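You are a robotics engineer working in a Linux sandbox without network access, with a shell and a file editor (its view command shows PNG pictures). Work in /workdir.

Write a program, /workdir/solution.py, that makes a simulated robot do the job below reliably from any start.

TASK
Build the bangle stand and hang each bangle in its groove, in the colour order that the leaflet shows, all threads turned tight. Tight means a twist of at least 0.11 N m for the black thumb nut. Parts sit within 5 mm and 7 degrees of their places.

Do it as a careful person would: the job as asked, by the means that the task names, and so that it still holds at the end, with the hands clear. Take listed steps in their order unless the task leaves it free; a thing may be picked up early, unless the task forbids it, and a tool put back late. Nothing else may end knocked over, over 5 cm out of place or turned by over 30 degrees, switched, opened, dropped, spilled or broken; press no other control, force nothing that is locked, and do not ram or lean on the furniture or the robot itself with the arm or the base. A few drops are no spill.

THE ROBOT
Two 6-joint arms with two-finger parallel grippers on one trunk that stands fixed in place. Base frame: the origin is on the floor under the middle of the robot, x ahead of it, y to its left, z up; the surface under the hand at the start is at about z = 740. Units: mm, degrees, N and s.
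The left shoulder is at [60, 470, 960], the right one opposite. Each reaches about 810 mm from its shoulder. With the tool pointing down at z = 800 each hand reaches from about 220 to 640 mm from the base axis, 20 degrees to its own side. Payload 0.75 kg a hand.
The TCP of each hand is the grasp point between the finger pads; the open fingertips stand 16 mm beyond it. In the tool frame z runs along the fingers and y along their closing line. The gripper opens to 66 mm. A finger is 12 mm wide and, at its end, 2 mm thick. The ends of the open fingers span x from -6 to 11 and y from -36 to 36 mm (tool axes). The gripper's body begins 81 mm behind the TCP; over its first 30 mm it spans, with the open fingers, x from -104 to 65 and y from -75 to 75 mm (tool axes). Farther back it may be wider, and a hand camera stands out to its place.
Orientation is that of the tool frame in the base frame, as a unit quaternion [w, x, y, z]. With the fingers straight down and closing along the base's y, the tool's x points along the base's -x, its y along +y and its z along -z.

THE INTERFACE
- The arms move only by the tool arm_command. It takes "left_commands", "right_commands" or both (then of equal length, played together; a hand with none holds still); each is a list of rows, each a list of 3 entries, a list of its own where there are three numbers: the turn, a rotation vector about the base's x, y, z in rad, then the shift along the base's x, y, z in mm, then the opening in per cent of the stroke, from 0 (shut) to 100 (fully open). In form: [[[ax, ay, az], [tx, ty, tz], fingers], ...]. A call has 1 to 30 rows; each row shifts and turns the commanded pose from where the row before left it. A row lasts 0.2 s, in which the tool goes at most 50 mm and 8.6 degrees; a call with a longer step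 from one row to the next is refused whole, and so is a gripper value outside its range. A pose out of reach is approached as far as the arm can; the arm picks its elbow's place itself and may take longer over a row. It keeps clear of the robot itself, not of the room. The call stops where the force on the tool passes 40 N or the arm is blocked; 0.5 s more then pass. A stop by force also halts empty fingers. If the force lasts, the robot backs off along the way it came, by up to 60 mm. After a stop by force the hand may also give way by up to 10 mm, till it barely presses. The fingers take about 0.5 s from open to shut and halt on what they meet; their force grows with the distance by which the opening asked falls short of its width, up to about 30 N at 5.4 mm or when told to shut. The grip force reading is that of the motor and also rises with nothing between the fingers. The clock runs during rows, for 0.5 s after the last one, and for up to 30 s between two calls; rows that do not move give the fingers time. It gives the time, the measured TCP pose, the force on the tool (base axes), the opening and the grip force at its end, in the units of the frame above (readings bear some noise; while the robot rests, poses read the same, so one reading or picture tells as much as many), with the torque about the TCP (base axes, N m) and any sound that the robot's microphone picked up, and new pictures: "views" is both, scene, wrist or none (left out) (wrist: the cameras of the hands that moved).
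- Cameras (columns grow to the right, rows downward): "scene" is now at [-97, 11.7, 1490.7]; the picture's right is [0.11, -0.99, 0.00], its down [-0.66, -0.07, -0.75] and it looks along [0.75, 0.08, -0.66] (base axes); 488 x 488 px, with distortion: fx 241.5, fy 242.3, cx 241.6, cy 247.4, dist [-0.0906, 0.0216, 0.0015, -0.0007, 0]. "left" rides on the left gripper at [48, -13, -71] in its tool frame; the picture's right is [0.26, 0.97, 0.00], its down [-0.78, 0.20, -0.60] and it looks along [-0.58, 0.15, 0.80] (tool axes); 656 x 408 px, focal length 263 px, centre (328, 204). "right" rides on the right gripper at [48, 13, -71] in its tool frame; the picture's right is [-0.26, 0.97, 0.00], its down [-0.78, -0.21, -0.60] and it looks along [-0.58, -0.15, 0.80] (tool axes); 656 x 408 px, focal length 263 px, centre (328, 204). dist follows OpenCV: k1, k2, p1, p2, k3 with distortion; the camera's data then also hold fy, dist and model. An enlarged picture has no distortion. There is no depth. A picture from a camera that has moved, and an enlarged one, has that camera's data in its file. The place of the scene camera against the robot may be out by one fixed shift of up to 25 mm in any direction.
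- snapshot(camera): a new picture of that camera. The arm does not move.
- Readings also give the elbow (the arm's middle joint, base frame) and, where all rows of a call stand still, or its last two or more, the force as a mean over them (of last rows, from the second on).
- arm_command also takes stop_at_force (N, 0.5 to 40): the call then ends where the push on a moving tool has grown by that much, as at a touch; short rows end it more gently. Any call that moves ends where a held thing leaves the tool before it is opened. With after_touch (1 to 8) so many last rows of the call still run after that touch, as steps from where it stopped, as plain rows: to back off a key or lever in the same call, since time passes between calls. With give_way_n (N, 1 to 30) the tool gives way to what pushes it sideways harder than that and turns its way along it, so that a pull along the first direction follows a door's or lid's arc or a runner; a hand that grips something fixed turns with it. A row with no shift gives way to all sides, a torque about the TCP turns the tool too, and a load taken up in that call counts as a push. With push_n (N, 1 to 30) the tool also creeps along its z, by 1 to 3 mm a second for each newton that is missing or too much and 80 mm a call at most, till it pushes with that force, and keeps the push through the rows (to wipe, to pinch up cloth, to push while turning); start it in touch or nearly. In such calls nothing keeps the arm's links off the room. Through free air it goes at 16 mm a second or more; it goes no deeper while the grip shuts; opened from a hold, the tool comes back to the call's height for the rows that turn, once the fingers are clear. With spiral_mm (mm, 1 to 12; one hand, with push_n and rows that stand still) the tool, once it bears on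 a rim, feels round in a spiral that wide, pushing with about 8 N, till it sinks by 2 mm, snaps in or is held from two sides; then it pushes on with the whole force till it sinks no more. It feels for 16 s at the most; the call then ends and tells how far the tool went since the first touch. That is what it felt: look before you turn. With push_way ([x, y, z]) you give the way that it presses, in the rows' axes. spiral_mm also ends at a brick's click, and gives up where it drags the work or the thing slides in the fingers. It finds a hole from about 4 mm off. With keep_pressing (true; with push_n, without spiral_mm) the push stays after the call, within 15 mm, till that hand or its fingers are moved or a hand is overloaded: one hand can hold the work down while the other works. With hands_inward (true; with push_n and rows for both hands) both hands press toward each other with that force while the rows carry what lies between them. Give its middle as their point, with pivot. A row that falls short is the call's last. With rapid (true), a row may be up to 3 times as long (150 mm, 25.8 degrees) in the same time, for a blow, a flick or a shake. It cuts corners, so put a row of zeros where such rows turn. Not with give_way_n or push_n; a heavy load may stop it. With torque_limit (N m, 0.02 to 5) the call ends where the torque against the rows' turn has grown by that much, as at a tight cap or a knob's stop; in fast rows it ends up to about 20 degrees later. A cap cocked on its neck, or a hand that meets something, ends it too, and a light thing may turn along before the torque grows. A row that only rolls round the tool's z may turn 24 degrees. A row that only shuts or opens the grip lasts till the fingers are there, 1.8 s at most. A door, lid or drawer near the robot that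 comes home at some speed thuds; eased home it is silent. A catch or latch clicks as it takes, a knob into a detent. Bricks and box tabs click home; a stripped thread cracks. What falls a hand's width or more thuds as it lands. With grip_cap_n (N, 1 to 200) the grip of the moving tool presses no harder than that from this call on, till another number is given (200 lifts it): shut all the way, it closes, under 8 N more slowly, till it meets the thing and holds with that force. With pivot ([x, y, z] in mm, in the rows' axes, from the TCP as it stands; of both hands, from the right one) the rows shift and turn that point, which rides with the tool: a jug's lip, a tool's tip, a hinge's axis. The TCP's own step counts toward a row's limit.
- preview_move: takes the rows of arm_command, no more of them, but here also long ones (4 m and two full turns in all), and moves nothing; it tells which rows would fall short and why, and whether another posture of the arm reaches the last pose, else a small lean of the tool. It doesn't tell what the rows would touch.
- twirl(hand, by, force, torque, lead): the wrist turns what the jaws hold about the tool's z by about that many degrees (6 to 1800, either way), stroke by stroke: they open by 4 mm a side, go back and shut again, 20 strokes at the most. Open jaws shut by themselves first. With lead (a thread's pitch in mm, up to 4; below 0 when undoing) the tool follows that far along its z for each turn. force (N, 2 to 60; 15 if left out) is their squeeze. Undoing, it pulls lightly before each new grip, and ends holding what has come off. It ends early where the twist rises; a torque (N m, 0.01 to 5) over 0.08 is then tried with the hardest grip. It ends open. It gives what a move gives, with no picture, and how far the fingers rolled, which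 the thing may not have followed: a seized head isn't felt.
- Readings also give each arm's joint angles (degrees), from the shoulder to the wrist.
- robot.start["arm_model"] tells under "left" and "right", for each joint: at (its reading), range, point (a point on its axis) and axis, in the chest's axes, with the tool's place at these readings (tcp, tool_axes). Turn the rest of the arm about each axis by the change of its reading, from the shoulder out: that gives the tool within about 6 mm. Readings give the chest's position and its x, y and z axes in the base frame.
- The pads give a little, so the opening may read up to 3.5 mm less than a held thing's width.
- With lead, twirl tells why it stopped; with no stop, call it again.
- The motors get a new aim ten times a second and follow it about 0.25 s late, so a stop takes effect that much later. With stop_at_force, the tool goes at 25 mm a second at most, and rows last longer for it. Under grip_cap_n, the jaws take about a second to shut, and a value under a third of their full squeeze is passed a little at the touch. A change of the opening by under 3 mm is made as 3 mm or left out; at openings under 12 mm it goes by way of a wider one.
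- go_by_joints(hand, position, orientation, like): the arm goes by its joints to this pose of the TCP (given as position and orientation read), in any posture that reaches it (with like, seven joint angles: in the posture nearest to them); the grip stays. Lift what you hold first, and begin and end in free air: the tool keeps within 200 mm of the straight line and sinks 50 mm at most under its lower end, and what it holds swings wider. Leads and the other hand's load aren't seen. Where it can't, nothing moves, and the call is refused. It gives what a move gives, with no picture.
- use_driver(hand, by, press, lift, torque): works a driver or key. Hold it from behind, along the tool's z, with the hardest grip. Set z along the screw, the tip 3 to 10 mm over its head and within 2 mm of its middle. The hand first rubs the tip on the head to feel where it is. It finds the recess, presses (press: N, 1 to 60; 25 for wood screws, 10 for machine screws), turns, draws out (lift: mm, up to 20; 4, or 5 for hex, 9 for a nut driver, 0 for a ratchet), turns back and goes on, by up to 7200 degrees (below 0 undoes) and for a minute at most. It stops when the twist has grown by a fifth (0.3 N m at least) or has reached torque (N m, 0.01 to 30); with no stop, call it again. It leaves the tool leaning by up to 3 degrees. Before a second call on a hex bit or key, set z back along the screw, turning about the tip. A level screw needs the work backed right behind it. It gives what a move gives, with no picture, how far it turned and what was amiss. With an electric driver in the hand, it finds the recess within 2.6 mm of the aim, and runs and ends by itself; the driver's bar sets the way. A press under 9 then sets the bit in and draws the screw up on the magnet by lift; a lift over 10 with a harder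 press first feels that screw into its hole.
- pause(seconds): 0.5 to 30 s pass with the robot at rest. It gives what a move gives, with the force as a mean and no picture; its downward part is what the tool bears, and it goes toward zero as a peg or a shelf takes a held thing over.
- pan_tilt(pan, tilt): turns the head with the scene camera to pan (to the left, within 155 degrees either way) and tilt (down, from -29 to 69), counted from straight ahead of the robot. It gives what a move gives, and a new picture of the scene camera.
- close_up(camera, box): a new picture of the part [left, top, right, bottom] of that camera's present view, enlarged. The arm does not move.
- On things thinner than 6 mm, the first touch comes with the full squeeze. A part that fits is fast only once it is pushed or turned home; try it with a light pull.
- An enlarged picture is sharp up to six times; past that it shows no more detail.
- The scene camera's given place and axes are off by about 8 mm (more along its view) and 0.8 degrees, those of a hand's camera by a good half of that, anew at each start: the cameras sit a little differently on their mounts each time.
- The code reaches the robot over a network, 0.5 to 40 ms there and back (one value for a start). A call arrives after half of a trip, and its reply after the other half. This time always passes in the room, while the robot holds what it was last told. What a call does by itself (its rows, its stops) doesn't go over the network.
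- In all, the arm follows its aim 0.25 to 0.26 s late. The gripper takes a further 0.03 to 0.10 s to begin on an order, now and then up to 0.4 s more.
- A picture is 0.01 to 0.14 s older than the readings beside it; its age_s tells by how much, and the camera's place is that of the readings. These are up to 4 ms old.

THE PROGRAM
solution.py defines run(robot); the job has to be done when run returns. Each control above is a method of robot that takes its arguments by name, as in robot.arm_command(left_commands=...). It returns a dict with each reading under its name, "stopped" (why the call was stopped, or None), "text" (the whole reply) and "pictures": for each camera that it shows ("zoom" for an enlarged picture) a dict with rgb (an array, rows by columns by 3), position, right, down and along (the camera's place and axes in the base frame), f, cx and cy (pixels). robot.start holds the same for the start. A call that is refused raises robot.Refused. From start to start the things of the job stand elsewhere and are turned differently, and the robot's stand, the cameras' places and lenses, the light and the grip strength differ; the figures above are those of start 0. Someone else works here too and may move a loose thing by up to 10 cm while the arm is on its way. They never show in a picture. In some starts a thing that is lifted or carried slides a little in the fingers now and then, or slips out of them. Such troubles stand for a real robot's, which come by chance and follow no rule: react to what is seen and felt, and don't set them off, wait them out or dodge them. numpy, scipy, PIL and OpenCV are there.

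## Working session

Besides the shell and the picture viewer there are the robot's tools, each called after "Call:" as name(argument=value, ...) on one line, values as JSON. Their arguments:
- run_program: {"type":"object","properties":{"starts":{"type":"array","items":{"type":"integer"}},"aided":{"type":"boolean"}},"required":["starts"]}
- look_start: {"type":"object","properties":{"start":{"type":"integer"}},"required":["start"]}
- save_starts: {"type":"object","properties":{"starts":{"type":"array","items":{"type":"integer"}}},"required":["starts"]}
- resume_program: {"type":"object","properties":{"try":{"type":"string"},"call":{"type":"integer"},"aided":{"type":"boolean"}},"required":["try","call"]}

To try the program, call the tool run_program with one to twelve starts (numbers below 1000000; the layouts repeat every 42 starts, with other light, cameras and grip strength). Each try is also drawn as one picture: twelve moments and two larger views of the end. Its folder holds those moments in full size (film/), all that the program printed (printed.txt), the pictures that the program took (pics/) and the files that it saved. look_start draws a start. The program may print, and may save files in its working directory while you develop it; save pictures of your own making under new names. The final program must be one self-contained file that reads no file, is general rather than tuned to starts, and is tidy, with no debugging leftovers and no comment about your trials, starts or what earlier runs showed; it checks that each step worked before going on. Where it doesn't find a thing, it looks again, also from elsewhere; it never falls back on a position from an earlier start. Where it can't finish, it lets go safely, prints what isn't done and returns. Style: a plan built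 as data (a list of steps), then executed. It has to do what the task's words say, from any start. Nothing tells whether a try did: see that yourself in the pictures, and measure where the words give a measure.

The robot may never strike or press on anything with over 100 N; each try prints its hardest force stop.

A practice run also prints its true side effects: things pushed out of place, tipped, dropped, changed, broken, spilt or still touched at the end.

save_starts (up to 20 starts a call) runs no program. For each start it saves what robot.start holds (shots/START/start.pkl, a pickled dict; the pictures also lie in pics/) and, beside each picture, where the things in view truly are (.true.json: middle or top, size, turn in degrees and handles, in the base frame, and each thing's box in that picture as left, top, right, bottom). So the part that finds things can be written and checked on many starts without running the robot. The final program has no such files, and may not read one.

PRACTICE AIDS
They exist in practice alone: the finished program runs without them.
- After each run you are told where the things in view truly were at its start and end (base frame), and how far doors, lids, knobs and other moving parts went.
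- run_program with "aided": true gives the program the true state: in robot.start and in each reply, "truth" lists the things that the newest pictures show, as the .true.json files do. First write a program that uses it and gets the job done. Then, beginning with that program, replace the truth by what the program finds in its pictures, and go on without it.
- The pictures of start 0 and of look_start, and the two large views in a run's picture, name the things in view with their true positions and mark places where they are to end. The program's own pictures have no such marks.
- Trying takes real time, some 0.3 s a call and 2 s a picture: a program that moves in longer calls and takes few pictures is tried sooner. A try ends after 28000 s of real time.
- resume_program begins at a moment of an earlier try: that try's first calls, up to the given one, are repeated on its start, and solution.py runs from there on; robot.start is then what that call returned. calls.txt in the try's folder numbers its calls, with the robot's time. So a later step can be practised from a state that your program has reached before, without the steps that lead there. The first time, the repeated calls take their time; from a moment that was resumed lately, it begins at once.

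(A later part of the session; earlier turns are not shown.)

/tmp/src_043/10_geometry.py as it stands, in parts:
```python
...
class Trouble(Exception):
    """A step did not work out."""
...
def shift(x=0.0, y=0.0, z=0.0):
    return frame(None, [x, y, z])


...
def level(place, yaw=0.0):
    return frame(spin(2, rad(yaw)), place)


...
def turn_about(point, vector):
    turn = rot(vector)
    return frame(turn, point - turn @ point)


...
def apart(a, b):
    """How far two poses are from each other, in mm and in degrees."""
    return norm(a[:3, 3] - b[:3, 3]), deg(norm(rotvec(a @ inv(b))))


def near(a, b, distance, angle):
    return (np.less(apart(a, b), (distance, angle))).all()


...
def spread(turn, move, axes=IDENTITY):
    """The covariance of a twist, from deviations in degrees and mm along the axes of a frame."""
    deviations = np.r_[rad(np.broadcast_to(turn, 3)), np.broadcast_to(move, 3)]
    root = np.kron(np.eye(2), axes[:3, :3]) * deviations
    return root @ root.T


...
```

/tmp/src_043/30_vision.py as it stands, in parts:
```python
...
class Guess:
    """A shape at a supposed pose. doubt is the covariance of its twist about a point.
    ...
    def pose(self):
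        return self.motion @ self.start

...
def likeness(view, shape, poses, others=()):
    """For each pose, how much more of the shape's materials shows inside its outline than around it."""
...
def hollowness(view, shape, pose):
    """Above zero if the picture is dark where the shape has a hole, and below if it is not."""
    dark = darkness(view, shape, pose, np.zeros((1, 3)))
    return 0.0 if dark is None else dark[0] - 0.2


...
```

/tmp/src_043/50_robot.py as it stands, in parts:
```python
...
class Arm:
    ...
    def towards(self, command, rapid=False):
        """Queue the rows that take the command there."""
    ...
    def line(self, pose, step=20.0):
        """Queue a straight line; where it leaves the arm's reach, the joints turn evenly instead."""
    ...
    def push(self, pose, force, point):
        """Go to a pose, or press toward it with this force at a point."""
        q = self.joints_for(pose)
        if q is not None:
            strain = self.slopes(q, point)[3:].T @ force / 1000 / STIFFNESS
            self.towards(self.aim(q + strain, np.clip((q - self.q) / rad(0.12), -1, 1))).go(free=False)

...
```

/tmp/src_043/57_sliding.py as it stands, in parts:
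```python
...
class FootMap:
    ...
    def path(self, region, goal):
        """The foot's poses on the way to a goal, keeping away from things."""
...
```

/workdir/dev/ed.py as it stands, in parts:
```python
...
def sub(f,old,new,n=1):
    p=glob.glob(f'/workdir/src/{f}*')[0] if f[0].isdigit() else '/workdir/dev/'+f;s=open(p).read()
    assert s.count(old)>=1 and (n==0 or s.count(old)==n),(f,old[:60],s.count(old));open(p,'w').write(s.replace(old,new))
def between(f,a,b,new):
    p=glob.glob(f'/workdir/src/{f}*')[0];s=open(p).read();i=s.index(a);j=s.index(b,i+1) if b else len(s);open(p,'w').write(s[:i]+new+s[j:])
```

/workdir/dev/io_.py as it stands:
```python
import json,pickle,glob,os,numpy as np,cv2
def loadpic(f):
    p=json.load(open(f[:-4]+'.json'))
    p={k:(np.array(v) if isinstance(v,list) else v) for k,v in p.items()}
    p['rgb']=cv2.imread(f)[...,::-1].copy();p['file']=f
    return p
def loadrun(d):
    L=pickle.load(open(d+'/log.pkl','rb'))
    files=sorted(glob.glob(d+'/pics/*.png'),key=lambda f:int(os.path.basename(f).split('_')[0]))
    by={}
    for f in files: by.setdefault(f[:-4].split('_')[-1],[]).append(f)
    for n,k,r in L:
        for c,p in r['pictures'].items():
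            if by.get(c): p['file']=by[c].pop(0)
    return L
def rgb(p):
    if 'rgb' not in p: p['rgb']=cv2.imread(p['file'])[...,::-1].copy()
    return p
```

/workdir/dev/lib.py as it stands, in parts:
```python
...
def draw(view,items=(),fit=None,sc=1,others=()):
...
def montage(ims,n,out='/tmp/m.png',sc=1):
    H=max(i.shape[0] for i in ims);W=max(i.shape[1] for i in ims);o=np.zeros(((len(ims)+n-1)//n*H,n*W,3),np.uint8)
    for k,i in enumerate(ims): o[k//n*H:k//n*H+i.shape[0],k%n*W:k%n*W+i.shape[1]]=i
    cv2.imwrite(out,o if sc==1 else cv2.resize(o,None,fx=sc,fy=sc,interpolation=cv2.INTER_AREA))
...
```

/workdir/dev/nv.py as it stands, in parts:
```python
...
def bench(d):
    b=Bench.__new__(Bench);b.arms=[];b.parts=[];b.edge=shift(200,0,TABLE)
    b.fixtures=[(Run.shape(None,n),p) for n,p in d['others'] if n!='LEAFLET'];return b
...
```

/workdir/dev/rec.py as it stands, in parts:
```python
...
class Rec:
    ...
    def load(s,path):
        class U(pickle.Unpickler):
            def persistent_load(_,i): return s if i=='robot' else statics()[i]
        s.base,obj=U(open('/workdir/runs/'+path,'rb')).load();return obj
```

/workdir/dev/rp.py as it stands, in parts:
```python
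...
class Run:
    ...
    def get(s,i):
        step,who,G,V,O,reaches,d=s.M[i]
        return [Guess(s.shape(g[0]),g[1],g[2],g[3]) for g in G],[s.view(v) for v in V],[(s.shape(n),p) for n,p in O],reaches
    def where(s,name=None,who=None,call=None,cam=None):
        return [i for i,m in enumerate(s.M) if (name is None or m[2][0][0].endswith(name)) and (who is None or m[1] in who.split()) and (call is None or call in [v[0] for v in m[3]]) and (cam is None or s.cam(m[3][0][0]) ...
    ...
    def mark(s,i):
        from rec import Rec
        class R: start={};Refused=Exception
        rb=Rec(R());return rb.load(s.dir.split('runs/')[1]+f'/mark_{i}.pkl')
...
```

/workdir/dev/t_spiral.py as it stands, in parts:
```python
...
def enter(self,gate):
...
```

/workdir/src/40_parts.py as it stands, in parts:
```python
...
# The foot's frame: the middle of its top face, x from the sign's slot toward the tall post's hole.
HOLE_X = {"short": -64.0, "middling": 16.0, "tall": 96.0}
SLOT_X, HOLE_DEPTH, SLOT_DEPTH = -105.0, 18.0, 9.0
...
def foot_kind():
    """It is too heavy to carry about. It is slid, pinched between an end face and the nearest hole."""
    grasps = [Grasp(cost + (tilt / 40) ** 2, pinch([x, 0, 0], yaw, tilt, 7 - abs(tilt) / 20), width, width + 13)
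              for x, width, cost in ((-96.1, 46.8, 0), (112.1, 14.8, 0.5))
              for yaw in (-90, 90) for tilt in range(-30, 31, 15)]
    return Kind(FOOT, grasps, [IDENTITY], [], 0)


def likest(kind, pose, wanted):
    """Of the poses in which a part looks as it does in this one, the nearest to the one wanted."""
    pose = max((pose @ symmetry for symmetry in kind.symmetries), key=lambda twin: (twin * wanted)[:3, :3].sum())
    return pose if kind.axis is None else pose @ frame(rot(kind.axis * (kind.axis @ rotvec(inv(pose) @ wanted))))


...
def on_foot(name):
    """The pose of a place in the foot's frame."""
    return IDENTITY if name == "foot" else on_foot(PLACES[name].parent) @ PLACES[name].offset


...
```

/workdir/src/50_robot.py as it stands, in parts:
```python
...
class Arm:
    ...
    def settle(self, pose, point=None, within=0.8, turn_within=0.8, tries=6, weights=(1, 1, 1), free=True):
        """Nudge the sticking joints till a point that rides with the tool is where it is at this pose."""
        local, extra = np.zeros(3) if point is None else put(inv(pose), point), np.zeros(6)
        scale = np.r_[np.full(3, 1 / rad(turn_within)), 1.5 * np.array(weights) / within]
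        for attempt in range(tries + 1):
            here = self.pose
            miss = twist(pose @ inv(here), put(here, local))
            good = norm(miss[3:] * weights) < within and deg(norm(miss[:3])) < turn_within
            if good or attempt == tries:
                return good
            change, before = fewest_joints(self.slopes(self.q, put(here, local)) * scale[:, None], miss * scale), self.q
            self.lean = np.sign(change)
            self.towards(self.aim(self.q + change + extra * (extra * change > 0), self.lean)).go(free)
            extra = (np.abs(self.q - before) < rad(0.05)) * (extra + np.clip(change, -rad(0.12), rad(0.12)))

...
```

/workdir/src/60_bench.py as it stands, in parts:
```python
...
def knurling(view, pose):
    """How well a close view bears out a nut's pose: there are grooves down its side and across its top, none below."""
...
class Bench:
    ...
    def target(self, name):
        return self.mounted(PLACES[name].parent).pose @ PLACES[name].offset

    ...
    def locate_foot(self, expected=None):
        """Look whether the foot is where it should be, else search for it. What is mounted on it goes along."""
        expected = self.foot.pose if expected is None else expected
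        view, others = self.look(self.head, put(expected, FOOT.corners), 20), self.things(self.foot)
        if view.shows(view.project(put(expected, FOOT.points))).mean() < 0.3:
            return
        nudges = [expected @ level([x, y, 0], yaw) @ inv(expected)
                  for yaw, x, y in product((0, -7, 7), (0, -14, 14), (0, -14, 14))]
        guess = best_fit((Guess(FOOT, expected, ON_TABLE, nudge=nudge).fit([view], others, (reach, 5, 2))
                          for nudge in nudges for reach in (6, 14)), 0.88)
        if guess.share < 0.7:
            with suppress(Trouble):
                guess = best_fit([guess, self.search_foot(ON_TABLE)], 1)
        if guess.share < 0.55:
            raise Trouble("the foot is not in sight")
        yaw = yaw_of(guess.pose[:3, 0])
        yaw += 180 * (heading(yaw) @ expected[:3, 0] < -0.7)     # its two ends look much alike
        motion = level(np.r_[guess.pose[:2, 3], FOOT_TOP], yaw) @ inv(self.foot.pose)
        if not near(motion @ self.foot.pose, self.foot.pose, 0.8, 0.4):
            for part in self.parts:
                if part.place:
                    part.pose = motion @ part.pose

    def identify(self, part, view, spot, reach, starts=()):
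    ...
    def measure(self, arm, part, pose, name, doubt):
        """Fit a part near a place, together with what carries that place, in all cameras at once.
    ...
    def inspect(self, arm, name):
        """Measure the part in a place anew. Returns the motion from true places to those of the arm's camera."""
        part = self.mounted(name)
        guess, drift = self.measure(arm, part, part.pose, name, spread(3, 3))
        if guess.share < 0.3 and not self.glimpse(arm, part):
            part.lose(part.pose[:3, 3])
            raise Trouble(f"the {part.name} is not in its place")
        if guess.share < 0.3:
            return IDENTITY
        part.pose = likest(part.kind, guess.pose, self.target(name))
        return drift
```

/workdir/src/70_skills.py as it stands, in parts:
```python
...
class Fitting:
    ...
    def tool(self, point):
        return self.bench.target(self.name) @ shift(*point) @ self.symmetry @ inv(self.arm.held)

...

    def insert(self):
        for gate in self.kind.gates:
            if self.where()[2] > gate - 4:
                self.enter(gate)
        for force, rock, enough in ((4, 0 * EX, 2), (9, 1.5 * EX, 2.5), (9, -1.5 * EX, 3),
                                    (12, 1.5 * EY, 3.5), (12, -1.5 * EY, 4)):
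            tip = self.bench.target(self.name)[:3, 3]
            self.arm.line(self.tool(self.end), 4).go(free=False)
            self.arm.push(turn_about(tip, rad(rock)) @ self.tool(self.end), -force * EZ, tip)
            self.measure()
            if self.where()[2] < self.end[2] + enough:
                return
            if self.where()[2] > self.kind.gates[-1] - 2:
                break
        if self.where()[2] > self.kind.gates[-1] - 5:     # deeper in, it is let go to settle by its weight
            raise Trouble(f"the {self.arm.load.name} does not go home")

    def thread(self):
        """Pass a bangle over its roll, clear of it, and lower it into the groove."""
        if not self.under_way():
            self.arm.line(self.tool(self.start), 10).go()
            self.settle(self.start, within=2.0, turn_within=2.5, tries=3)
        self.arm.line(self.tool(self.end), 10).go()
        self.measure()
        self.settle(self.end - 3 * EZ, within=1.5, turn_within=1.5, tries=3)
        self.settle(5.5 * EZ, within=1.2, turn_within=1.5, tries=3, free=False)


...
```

```bash
cd /workdir/runs; sed -n 193,300p 044_start329/log.txt | grep -v settle | cut -c1-170; echo; sed -n 220,250p 044_start313/log.txt | grep -v settle | cut -c1-170
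```

```text
== 13 put the top nut in its place (call 457, sim 444, real 816, cpu 63)
   458 travel left [414.9, 371.0, 1036.3] tilt 44 q [-4, -10, 117, 46, 70, -92] off [-1.2, -0.6, 0.7]
   460 sight left True 1.0 185 chg [0.1, 0.1] res [[0.6, 0.1]]
   461 travel right [678.5, -340.3, 789.3] tilt 50 q [4, 47, 86, 78, 27, -108] off [-1.6, 2.7, -2.6]
   462   identify nut [710.8, -313.7, 746.5] 1.81
   462 sight_part [-0.3, -0.2, 0.7] 0.7 0.83 72
   469 grip 20.4
   471 travel right [483.1, -370.2, 788.3] tilt 40 q [11, 53, 67, 5, 100, 6] off [-1.9, 7.8, 1.2]
   477 travel right [493.3, -371.8, 803.4] tilt 20 q [11, 39, 84, 2, 76, 6] off [2.5, -0.4, -0.2]
   478   identify nut [469.3, -370.0, 750.8] 2.01
   478 sight_part [-0.5, 2.0, 0.7] 0.4 0.85 55
   485 grip 20.4
   488 travel right [504.1, 159.7, 985.2] tilt 70 q [54, 52, 47, 41, 16, -49] off [0.1, -1.3, 3.1]
   492 measure [(0.63, 83), (0.87, 309)] chg [4.1, 1.4] at [5.0, -1.5, 32.0] [-0.4, 0.8, 0.0] drift [3.2, 0.6, 1.4] par [2.2, 0.3]
   499 measure [(0.76, 103), (0.84, 284)] chg [1.0, 0.6] at [0.1, -0.8, 14.8] [0.2, -0.3, -0.0] drift [1.5, 0.6, 0.3] par [0.7, 0.2]
   509 ON RIM top nut 11.0 [0.0, -1.9, 10.6]
   510 feel [0.8, 2.0, -5.9] | t: 539.9 | t 3.2999999999999545
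Trying to put the top nut in its place: the right arm was stopped: stopped in row 2 (right hand): it sank and bears again, or is held from two sides; the commanded pose i
   515 measure [(0.73, 101), (0.88, 272)] chg [0.6, 3.2] at [0.1, 0.3, 4.3] [0.2, 0.4, -0.0] drift [2.6, 0.7, 0.8] par [2.2, 1.0]
   520 measure [(0.71, 103), (0.84, 306)] chg [1.5, 1.3] at [-0.0, 0.4, 4.3] [0.2, 0.9, -0.0] drift [3.0, 0.7, 1.0] par [9.8, 0.1]
   525 measure [(0.16, 34), (0.14, 58)] chg [3.2, 1.1] at [-0.1, -3.2, 6.1] [-0.7, 0.8, -0.0] drift [0.6, 0.2, 0.4] par [2.4, 0.7]
   526 travel right [424.0, 18.1, 1142.9] tilt 34 q [55, 33, 32, -3, 82, -3] off [4.4, -0.9, 5.3]
Trying to put the top nut in its place: the nut is not in its place
   529 travel left [290.0, 440.0, 1060.0] tilt 0 q [12, -29, 118, 0, 90, 14] off [-0.4, -0.0, -1.0]
   530 travel right [290.0, -430.0, 1060.0] tilt 0 q [11, -29, 117, -4, 92, 8] off [-0.1, -1.9, 5.6]
   533   identify nut [618.6, 240.1, 754.8] 1.01
   534   identify nut [627.6, 253.1, 754.8] 1.06
   535   identify nut [658.6, 74.1, 754.8] 0.0
   535 find nut [510.6, 169.1, 964.6] False
   538 travel left [472.3, 213.1, 1054.8] tilt 1 q [35, 25, 57, 0, 100, 1] off [-1.3, 0.6, -0.3]
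   540   identify nut [646.6, 73.1, 754.8] 0.0
   541   identify nut [581.6, 96.1, 754.8] 0.0
   541 find nut [510.6, 169.1, 964.6] False
   542 travel left [290.0, 440.0, 1060.0] tilt 0 q [12, -29, 118, 0, 90, 14] off [-0.8, -1.5, -0.1]
   544   identify nut [619.3, 242.0, 754.2] 1.03
   545   identify nut [627.3, 253.0, 754.8] 0.0
   546   identify nut [555.3, -11.0, 754.8] 0.0
   546 find nut [489.3, 130.0, 740.0] False
   548   identify nut [624.3, 253.0, 754.8] 1.08
   549   identify nut [636.3, 240.0, 754.8] 1.02
   549 find nut [489.3, 390.0, 740.0] False
   551   identify nut [695.3, 57.0, 754.8] 0.0
   552   identify nut [768.3, 175.0, 754.2] 1.03
   552 find nut [739.3, 130.0, 740.0] False
   554   identify nut [591.3, -28.0, 754.8] 0.0
   554 find nut [489.3, -130.0, 740.0] False
   556   identify nut [626.3, 251.0, 754.8] 1.06
   556 find nut [739.3, 390.0, 740.0] False
   558   identify nut [592.3, -30.0, 754.8] 0.0
   558 find nut [739.3, -130.0, 740.0] False
   560   identify nut [628.3, -250.0, 754.8] 0.0
   560 find nut [489.3, -390.0, 740.0] False
   561 find nut [739.3, -390.0, 740.0] False
   562 travel left [454.7, 177.0, 1054.8] tilt 1 q [39, 26, 54, 0, 100, 1] off [-2.0, 3.8, -0.7]
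   564   identify nut [584.3, -2.0, 754.8] 0.0
   565   identify nut [602.3, 116.0, 754.8] 0.0
   565 find nut [489.3, 130.0, 740.0] False
   566 travel left [290.0, 440.0, 1060.0] tilt 0 q [12, -28, 117, 0, 90, 14] off [2.2, -0.4, -0.2]
   567 travel left [454.3, 411.2, 987.2] tilt 1 q [11, 5, 98, 0, 77, 0] off [-1.3, -0.1, -2.7]
   568 find nut [489.3, 390.0, 740.0] False
   569 travel left [290.0, 440.0, 1060.0] tilt 0 q [12, -28, 117, 0, 90, 14] off [1.8, -0.7, 1.2]
   570 travel left [603.4, 217.7, 1016.4] tilt 19 q [27, 34, 50, 0, 76, 1] off [-0.2, -0.5, 2.0]
   571 find nut [739.3, 130.0, 740.0] False
   572 travel left [290.0, 440.0, 1060.0] tilt 0 q [12, -28, 118, 0, 90, 14] off [0.0, 0.6, -1.0]
   573 travel right [467.4, -164.5, 987.2] tilt 1 q [39, 27, 66, -4, 89, -3] off [-2.6, -2.1, 2.4]
   574 find nut [489.3, -130.0, 740.0] False
   575 travel right [290.0, -430.0, 1060.0] tilt 0 q [11, -29, 117, -4, 92, 9] off [2.3, 0.9, 2.2]
   576 travel left [660.7, 414.2, 976.7] tilt 9 q [7, 44, 39, 0, 88, 1] off [-0.3, 0.8, 1.5]
   577 find nut [739.3, 390.0, 740.0] False
   578 travel left [290.0, 440.0, 1060.0] tilt 0 q [12, -28, 118, 0, 90, 15] off [0.3, -1.2, -1.6]
   579 travel right [637.1, -196.3, 959.0] tilt 19 q [27, 45, 42, -4, 75, -3] off [0.8, 0.8, 2.2]
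   581   identify nut [706.3, -168.0, 754.2] 0.0
   581 find nut [739.3, -130.0, 740.0] False
   582 travel right [290.0, -430.0, 1060.0] tilt 0 q [11, -29, 118, -4, 91, 8] off [-0.7, -0.8, -1.1]
   583 travel left [414.9, 371.0, 1036.3] tilt 44 q [-4, -10, 117, 46, 70, -91] off [-2.1, -0.1, -3.3]
   585 sight left True 1.0 201 chg [0.2, 0.0] res [[0.6, 0.1]]
   586 travel right [553.8, -158.5, 858.1] tilt 16 q [37, 39, 72, -15, 58, 40] off [-1.1, -0.2, 0.8]
   587 sight_part [-2.4, 1.3, 1.9] 2.0 0.58 51
   590 grip 11.3
   592 travel right [592.0, -369.9, 838.6] tilt 0 q [11, 41, 70, -4, 69, 9] off [3.7, -2.6, 0.6]
   598 travel left [290.0, 440.0, 1060.0] tilt 0 q [12, -29, 117, 0, 90, 14] off [0.4, 0.8, 1.6]
   599 travel right [290.0, -430.0, 1060.0] tilt 0 q [11, -29, 118, -4, 91, 8] off [1.4, 1.6, 1.0]
   602   identify nut [619.6, 243.1, 754.8] 1.05
   603   identify nut [627.6, 253.1, 754.8] 0.99
   603 find nut [510.6, 169.1, 964.6] False
   606 travel left [472.3, 213.1, 1054.8] tilt 1 q [35, 25, 57, 0, 99, 0] off [0.4, 0.8, -0.5]
   608   identify nut [649.6, 70.1, 754.8] 0.0
   609   identify nut [610.6, 114.1, 754.8] 0.0
   609 find nut [510.6, 169.1, 964.6] False
   610 travel left [290.0, 440.0, 1060.0] tilt 0 q [12, -28, 117, 0, 90, 14] off [0.5, 0.6, 0.3]
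   612   identify nut [619.3, 242.0, 754.2] 1.05
   613   identify nut [627.3, 253.0, 754.8] 0.0
   614   identify nut [555.3, -11.0, 754.8] 0.0
   614 find nut [489.3, 130.0, 740.0] False
   616   identify nut [624.3, 253.0, 754.8] 1.03
   616 find nut [489.3, 390.0, 740.0] False
   618   identify nut [695.3, 57.0, 754.8] 0.0
   619   identify nut [768.3, 175.0, 754.2] 1.12
   619 find nut [739.3, 130.0, 740.0] False

== 13 put the top nut in its place (call 527, sim 489, real 938, cpu 65)
   528 travel left [349.0, 380.7, 1036.3] tilt 44 q [-6, -19, 126, 46, 72, -92] off [-0.0, -1.0, 1.4]
   530 sight left True 1.0 195 chg [0.2, 0.0] res [[0.5, 0.0]]
   532 travel right [528.7, -362.6, 788.4] tilt 54 q [-4, 55, 70, 41, 88, -130] off [-0.8, 0.5, 1.5]
   533   identify nut [512.3, -321.3, 745.6] 0.96
Trying to put the top nut in its place: the nut is no longer where it was
   535 travel left [290.0, 440.0, 1060.0] tilt 0 q [13, -25, 115, -1, 90, 16] off [-1.0, -1.2, -1.2]
   536 travel right [290.0, -430.0, 1060.0] tilt 0 q [10, -25, 116, -4, 90, 13] off [0.8, 0.2, -4.4]
   539   identify nut [502.3, -318.3, 754.2] 1.77
   539 find nut [512.3, -321.3, 745.6] False
   540 travel right [479.1, -345.2, 987.2] tilt 1 q [17, 15, 85, -4, 82, 3] off [-1.7, -0.8, -4.6]
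   542   identify nut [509.3, -325.3, 754.2] 1.71
   542 find nut [512.3, -321.3, 745.6] ([510.0, -322.8, 748.5], [0.0, 0.0, 1.0])
   543 travel left [349.0, 380.7, 1036.3] tilt 44 q [-6, -19, 125, 45, 73, -92] off [1.0, -0.4, 0.4]
   545 sight left True 1.0 199 chg [0.1, 0.0] res [[0.3, 0.0]]
   546 travel right [487.9, -356.4, 791.1] tilt 47 q [-2, 30, 122, 87, 40, -136] off [5.8, -1.1, 2.8]
   547   identify nut [510.0, -322.7, 746.5] 1.75
   547 sight_part [-0.9, -2.2, 0.2] 3.1 0.6 64
   550 grip 20.2
   552 travel right [483.8, -360.2, 787.4] tilt 45 q [1, 51, 75, 27, 90, 38] off [-1.6, -0.1, 1.4]
   557 travel right [489.4, -368.2, 803.4] tilt 20 q [6, 36, 89, 14, 67, 45] off [3.8, 0.6, 0.6]
   558   identify nut [473.7, -349.9, 750.8] 1.66
   558 sight_part [3.5, -1.2, 0.1] 1.8 0.85 55
   564 grip 20.2
   567 travel right [434.5, 171.4, 985.9] tilt 70 q [64, 44, 62, -76, 12, 80] off [-0.5, -1.1, 3.3]
   571 measure [(0.78, 89), (0.89, 248)] chg [1.9, 0.9] at [0.9, -0.5, 34.9] [0.6, -0.2, 0.0] drift [0.3, 0.2, 0.3] par [0.4, 0.2]
   577 measure [(0.71, 86), (0.85, 259)] chg [0.7, 0.4] at [-1.1, 0.6, 13.8] [0.3, 0.5, 0.0] drift [0.5, 0.4, 0.5] par [0.2, 0.2]
```

```bash
cd /workdir/dev; cat > /tmp/v1.py <<'EOF'
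import sys;sys.path.insert(0,'/workdir/dev')
from rp import *
R=Run('044_start313');ims=[]
for call in(533,547):
    I=R.where(name='nut',call=call);i=max(I,key=lambda i:R.M[i][2][0][5]);G,V,O,_=R.get(i);v=V[0]
    b=R.mark(12);part=[p for p in b.parts if p.name=='nut'][0]
    true=shift(510,-322.7,748.5)
    g=Guess(part.shape,true,LOOSE).fit([v],O,(8,4,2))
    print(call,len(I),g.pose[:3,3],g.pose[2,:3],g.share,g.count,likeness(v,part.shape,[g.pose],O),hollowness(v,part.shape,g.pose),knurling(v,g.pose))
    ims+=[draw(v,[]),draw(v,[(part.shape,g.pose)])]
montage(ims,2,'/tmp/m.png',0.8)
EOF
/tmp/py /tmp/v1.py
```

```text
533 203 [ 511.39 -324.93  749.38] [-0.    0.01  1.  ] 0.5376344086021505 50 [0.18] 0.0 0.08015007682184178
547 204 [ 509.28 -324.66  748.57] [ 0.   -0.01  1.  ] 0.6635514018691588 71 [0.34] 0.76207995 0.38406842617296416
```

View /tmp/m.png

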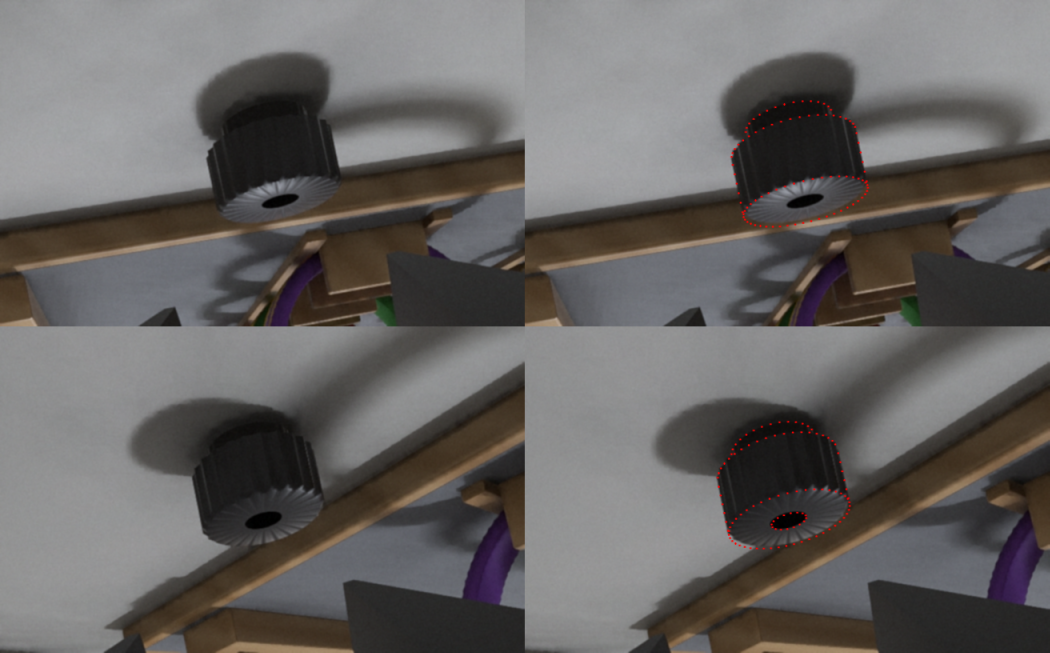

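```bash
cd /workdir/dev; cat > /tmp/e2.py <<'EOF'
import sys;sys.path.insert(0,'/workdir/dev')
from ed import *
sub('40','HOLE_X = {"short": -64.0, "middling": 16.0, "tall": 96.0}','HOLE_X = {"short": -65.0, "middling": 15.0, "tall": 95.0}')
sub('40','((-96.1, 46.8, 0), (112.1, 14.8, 0.5))','((-96.6, 46.8, 0), (111.6, 16.4, 0.5))')
sub('50','''            self.lean = np.sign(change)
''','''            self.lean = np.sign(change)
            self.towards(self.aim(self.q, self.lean))     # with the slack taken up, all joints set off together
''')
sub('60','''        motion = level(np.r_[guess.pose[:2, 3], FOOT_TOP], yaw) @ inv(self.foot.pose)
        if not near(motion @ self.foot.pose, self.foot.pose, 0.8, 0.4):
            for part in self.parts:
                if part.place:
                    part.pose = motion @ part.pose
''','''        self.move_stand(level(np.r_[guess.pose[:2, 3], FOOT_TOP], yaw))

    def move_stand(self, foot):
        """Note a new pose of the foot. What is mounted goes along, unless it has been seen there already."""
        motion = foot @ inv(self.foot.pose)
        for part in self.parts if not near(foot, self.foot.pose, 0.8, 0.4) else ():
            if part.place:
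                home = foot @ on_foot(part.place)
                part.pose = min((motion @ part.pose, part.pose),
                                key=lambda pose: sum(apart(likest(part.kind, pose, home), home)))
''')
sub('60','''        """Look whether the foot is where it should be, else search for it. What is mounted on it goes along."""''','''        """Look whether the foot is where it should be, else search for it."""''')
sub('60','''        guess, drift = self.measure(arm, part, part.pose, name, spread(3, 3))
        if guess.share < 0.3 and not''','''        guess, drift = self.measure(arm, part, part.pose, name, spread(3, 3))
        if guess.share < 0.3:
            self.locate_foot()
            guess, drift = self.measure(arm, part, part.pose, name, spread(3, 3))
        if guess.share < 0.3 and not''')
between('70','    def insert(self):','    def thread(self):','''    def insert(self):
        """Take the part through its gates and press it home, harder and with a little rocking if need be."""
        for gate in self.kind.gates:
            if self.where()[2] > gate - 4:
                self.enter(gate)
        held, tip = self.arm.held, self.bench.target(self.name)[:3, 3]
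        for force, rock, enough in ((4, 0 * EX, 2), (9, 1.5 * EX, 2.5), (9, -1.5 * EX, 3),
                                    (12, 1.5 * EY, 3.5), (12, -1.5 * EY, 4)):
            self.arm.line(self.tool(self.end), 4).go(free=False)
            self.arm.push(turn_about(tip, rad(rock)) @ self.tool(self.end), -force * EZ, tip)
            self.measure()
            *aside, height = self.where()
            if height < self.end[2] + enough:
                return
            if height > gate - 2 or norm(aside) > 4 or apart(held, self.arm.held)[1] > 5:     # it stands on the rim
                break
        if height > gate - 6:     # deeper in, it is let go to settle by its weight
            if PLACES[self.name].parent == "foot":
                self.arm.line(shift(z=self.start[2] - height) @ self.arm.pose, 6).go()
            raise Trouble(f"the {self.arm.load.name} does not go home")

''')
EOF
python /tmp/e2.py; cat ../src/55_planning.py; cat t_mock.py
```

```text
# ---------------------------------------------------------------- planning

ROOMY = 45.0             # a gap that needs no further thought
LONGEST_REACH = 602.0    # from the shoulder to the wrist
STANDOFF = 45.0          # how far the tool stays back along its fingers before and after a grasp
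TOO_NEAR, SETTING_ASIDE = 3.3, 6.0      # the cost from which a part counts as in the way, and that of moving it
PARK = {"left": tool_pose([290, 440, 1060]), "right": tool_pose([290, -430, 1060])}


class Space:
    """What an arm has to keep clear of: things as (shape, pose) pairs, the table and the side wall."""

    def __init__(self, things, room=True):
        self.points = np.vstack([put(pose, shape.points) for shape, pose in things]).T.copy()
        self.broad, self.room = [(shape, inv(pose)) for shape, pose in things if shape.radius > 130], room

    def gap(self, shape, pose):
        corners = put(pose, shape.corners)
        low, high = corners.min(0), corners.max(0)
        close = self.points.T[((self.points > low[:, None] - ROOMY) & (self.points < high[:, None] + ROOMY)).all(0)]
        gaps = [other.gap(put(back, corners)) for other, back in self.broad]
        gaps += [low[2] - TABLE, low[1] - WALL_Y] * self.room
        return min([shape.gap(put(inv(pose), close)) if len(close) else ROOMY, ROOMY, *gaps])


def moving_bodies(arm, q):
    bodies = arm.bodies(q, max(arm.width, arm.opening))[:3]
    return bodies + ([(arm.load.shape, bodies[0][1] @ arm.held)] if arm.load else [])


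def raised(arm, q, back, height):
    """The joints with the tool drawn back, and it and its load lifted to a height; nearer in, if that needs it."""
    tool = arm.links_at(q)[-1]
    lowest = min(put(pose, shape.corners)[:, 2].min() for shape, pose in moving_bodies(arm, q)) - back * tool[2, 2]
    tool = shift(z=max(0, height - lowest)) @ tool @ shift(z=-back)
    inward = unit((arm.shoulder - put(tool, -HAND * EZ)) * [1, 1, 0])
    options = (arm.joints_for(shift(*pull * inward) @ tool) for pull in range(0, 150, 10))
    return next((option for option in options if arm.allows(option)), q)


def paced(arm, vias):
    """Joint angles for each row of a move through vias, gathering and losing speed at its ends."""
    fine = np.vstack([np.linspace(a, b, 10, endpoint=False) for a, b in zip(vias, vias[1:])] + [vias[-1]])
    poses = [links(arm.hand, q)[-1] for q in fine]
    rows = np.cumsum([0] + [max(np.divide(apart(a, b), (44, 7.6))) for a, b in zip(poses, poses[1:])])
    steps = np.arange(int(rows[-1]) + 3)
    speeds = np.minimum(1, np.minimum((steps + 1) / 2.5, (len(steps) - steps) / 4))
    return np.array([np.interp(np.cumsum(speeds) / speeds.sum() * rows[-1], rows, angles) for angles in fine.T]).T


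def detours(arm):
    """Joint angles to pass through: none, those of the arm's parking place, then some all over its side of the table."""
    yield []
    yield [arm.joints_for(PARK[arm.hand])]
    for x, y, z in product((260, 400), (120, 300), (980, 1120)):
        point = np.array([x, y * SIDE[arm.hand], z])
        q = arm.joints_for(tool_pose(point, yaw_of(point - arm.shoulder), 20))
        if arm.allows(q):
            yield [q]


def route(space, arm, end, margin):
    """A path to some joint angles that keeps a margin from everything, or as much of it as its ends allow; or None."""
    ends = [(np.array([space.gap(*body) for body in moving_bodies(arm, q)]), arm.links_at(q)[-1]) for q in (arm.q, end)]

    def shortfall(path, worst_allowed):
        worst, samples = 0.0, np.vstack([path, (path + np.vstack([arm.q, path[:-1]])) / 2])
        for q in samples[np.argsort(np.arange(len(samples)) % 5, kind="stable")]:
            if not arm.allows(q, -2):
                return np.inf
            bodies = moving_bodies(arm, q)
            needs = np.min([gaps - 2 + 0.2 * apart(bodies[0][1], pose)[0] for gaps, pose in ends], axis=0)
            worst = max(worst, (np.minimum(needs, margin) - [space.gap(*body) for body in bodies]).max())
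            if worst >= worst_allowed:
                break
        return worst

    best = (0.6 * margin, None)
    for number, detour in enumerate(detours(arm)):
        for back, height in product((0, 60), (820, 880, 935, 985, 1040)):
            if best[0] <= 0 or number > 1 and best[1] is not None:
                return best[1]
            path = paced(arm, [arm.q, raised(arm, arm.q, back, height), *detour, raised(arm, end, back, height), end])
            best = min(best, (shortfall(path, best[0]), path), key=first)
    return best[1]


def reach_cost(arm, wrists):
    reach = norm(wrists - arm.shoulder, axis=-1)
    return np.where(reach < LONGEST_REACH, (np.maximum(reach - 540, 0) / 32) ** 2, np.inf)


def strain(arm, tools, tilt=0.0):
    """A rough cost of tool poses: for a long reach, a slant other than the one wanted, and being like a failed one."""
    slant = deg(np.arccos(np.clip(-tools[..., 2, 2], -1, 1)))
    cost = reach_cost(arm, tools[..., :3, 3] - HAND * tools[..., :3, 2]) + ((slant - tilt) / 40) ** 2
    for pose in arm.failures:
        close = norm(tools[..., :3, 3] - pose[:3, 3], axis=-1) < 70
        cost += 1.5 * close * np.exp(3 * ((tools[..., :3, :3] * pose[:3, :3]).sum((-2, -1)) - 3))
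    return cost


def nearness(space, arm, tools, opening, slack=0.0):
    """The cost of passing through tool poses, for what comes near the hand; infinite if it touches."""
    cost = 0.0
    for shape, enough in ((PALM[arm.hand], 20), (fingers(opening), 7)):
        gap = enough
        for tool in tools:
            gap = min(gap, space.gap(shape, tool) - slack)
            if gap < enough / 25:
                return np.inf
        cost += 0.8 * (enough / gap - 1)
    return cost


def tightness(space, arm, tools, opening):
    """The cost of passing through tool poses, for the hand and the arm; infinite if it cannot be done."""
    cost = nearness(space, arm, tools, opening)
    if cost == np.inf:
        return cost
    joints = [arm.joints_for(tool) for tool in tools[:3]]
    if not all(arm.allows(q, 4) and space.gap(*arm.bodies(q)[2]) > 15 for q in joints):
        return np.inf
    if np.ptp(joints, axis=0).max() > rad(60):
        return np.inf
    return cost + 0.5 * (np.abs(joints)[:, [3, 5]].max() / rad(150)) ** 4


class Visit:
    """The ways in which an arm can hold a part at one pose, by grasp and symmetry.

    way is the shift that takes the part from there into free air. movable are parts that may be set aside first.
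    """

    def __init__(self, space, arm, pose, way, symmetries, grasps, taking=False, tilt=0.0, movable=()):
        self.space, self.arm, self.way, self.symmetries, self.grasps = space, arm, way, symmetries, grasps
        self.movable, self.blockers = {part: Space([(part.shape, part.pose)], room=False) for part in movable}, {}
        holds = np.array([grasp.pose @ grasp.lean if taking else grasp.pose for grasp in grasps])
        self.tools = pose @ np.array(symmetries)[None] @ holds[:, None]
        self.cost = np.max([strain(arm, tools, tilt) for tools in
                            (self.tools, shift(*way) @ self.tools, self.tools @ shift(z=-STANDOFF))], axis=0)
        self.cost += np.array([grasp.cost * taking for grasp in grasps])[:, None]
        self.examined = np.zeros(self.cost.shape, bool)

    def examine(self, *option):
        tool, opening = self.tools[option], self.grasps[option[0]].opening
        tools = [tool, shift(*self.way) @ tool, tool @ shift(z=-STANDOFF), tool @ shift(z=-STANDOFF / 2)]
        tools += [shift(*share * self.way) @ tool for share in np.linspace(0, 1, int(norm(self.way) / 25) + 2)[1:-1]]
        self.cost[option] += tightness(self.space, self.arm, tools, opening)
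        self.examined[option] = True
        if self.cost[option] < np.inf:
            costs = {part: nearness(space, self.arm, tools, opening, 3.0) for part, space in self.movable.items()}
            self.blockers[option] = [part for part, cost in costs.items() if cost > TOO_NEAR]
            self.cost[option] += SETTING_ASIDE * len(self.blockers[option])
            self.cost[option] += max([0] + [cost for cost in costs.values() if cost <= TOO_NEAR])


Choice = namedtuple("Choice", "cost arm grasp symmetries blockers")
NO_CHOICE = Choice(np.inf, None, None, None, None)


def choose(*visits, effort=4000, limit=np.inf):
    """The cheapest grasp that serves all these visits of one arm, with the symmetry for each."""
    for count in range(effort + 1):
        surcharge = np.inf if count == effort else 0.015 * count
        costs = [visit.cost + np.where(visit.examined, 0, surcharge) for visit in visits]
        totals = sum(cost.min(1) for cost in costs)
        grasp = totals.argmin()
        if totals[grasp] >= limit:
            return NO_CHOICE
        best = [(visit, cost[grasp].argmin()) for visit, cost in zip(visits, costs)]
        unknown = [(visit, index) for visit, index in best if not visit.examined[grasp, index]]
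        if not unknown:
            return Choice(totals[grasp], visits[0].arm, visits[0].grasps[grasp],
                          [visit.symmetries[index] for visit, index in best], visits[0].blockers[grasp, best[0][1]])
        unknown[0][0].examine(grasp, unknown[0][1])
import os;os.environ['OMP_NUM_THREADS']=os.environ['OPENBLAS_NUM_THREADS']='1'
from mock import *
import sys,traceback
cv2.setNumThreads(1)
V='-v' in sys.argv;TR=float(os.environ.get('TR',0));STOP=os.environ.get('STOP')
for seed in [int(a) for a in sys.argv[1:] if a.isdigit()]:
    m=Mock(seed,TR,V);b=Bench(m);t0=time.process_time();ok=True
    try:
        for st in PLAN+[HANDS_AWAY]:
            m.step=st.title.replace('put the ','put ').replace(' in its place','');t,c,p,mt=m.t,time.process_time(),m.pics,m.mock_time
            ok=carry_out(b,st,Refused)
            if V: print(f'{m.step}: {m.t-t:.0f}s cpu {time.process_time()-c-(m.mock_time-mt):.1f} pics {m.pics-p}',flush=True)
            if not ok or (STOP and STOP in st.title): break
    except Exception: traceback.print_exc();ok=False
    F=m.foot.pose;bad=m.verdict()
    print(seed,'OK' if not bad else 'BAD '+m.step+' %d %s'%(len(bad),bad[:2]),f'foot {F[:2,3].round()} {yaw_of(F[:3,0]):.0f} edge {m.edge:.0f} t {m.t:.0f} cpu {time.process_time()-t0-m.mock_time:.0f} calls {m.calls} pics {m.pics}',flush=True)
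    if not V:
        for n in m.notes[:12]: print('    ',n)
    if not ok: cv2.imwrite(f'/tmp/fail{seed}.png',m.picture('scene',[120,150,400,430])['rgb'][...,::-1])
```

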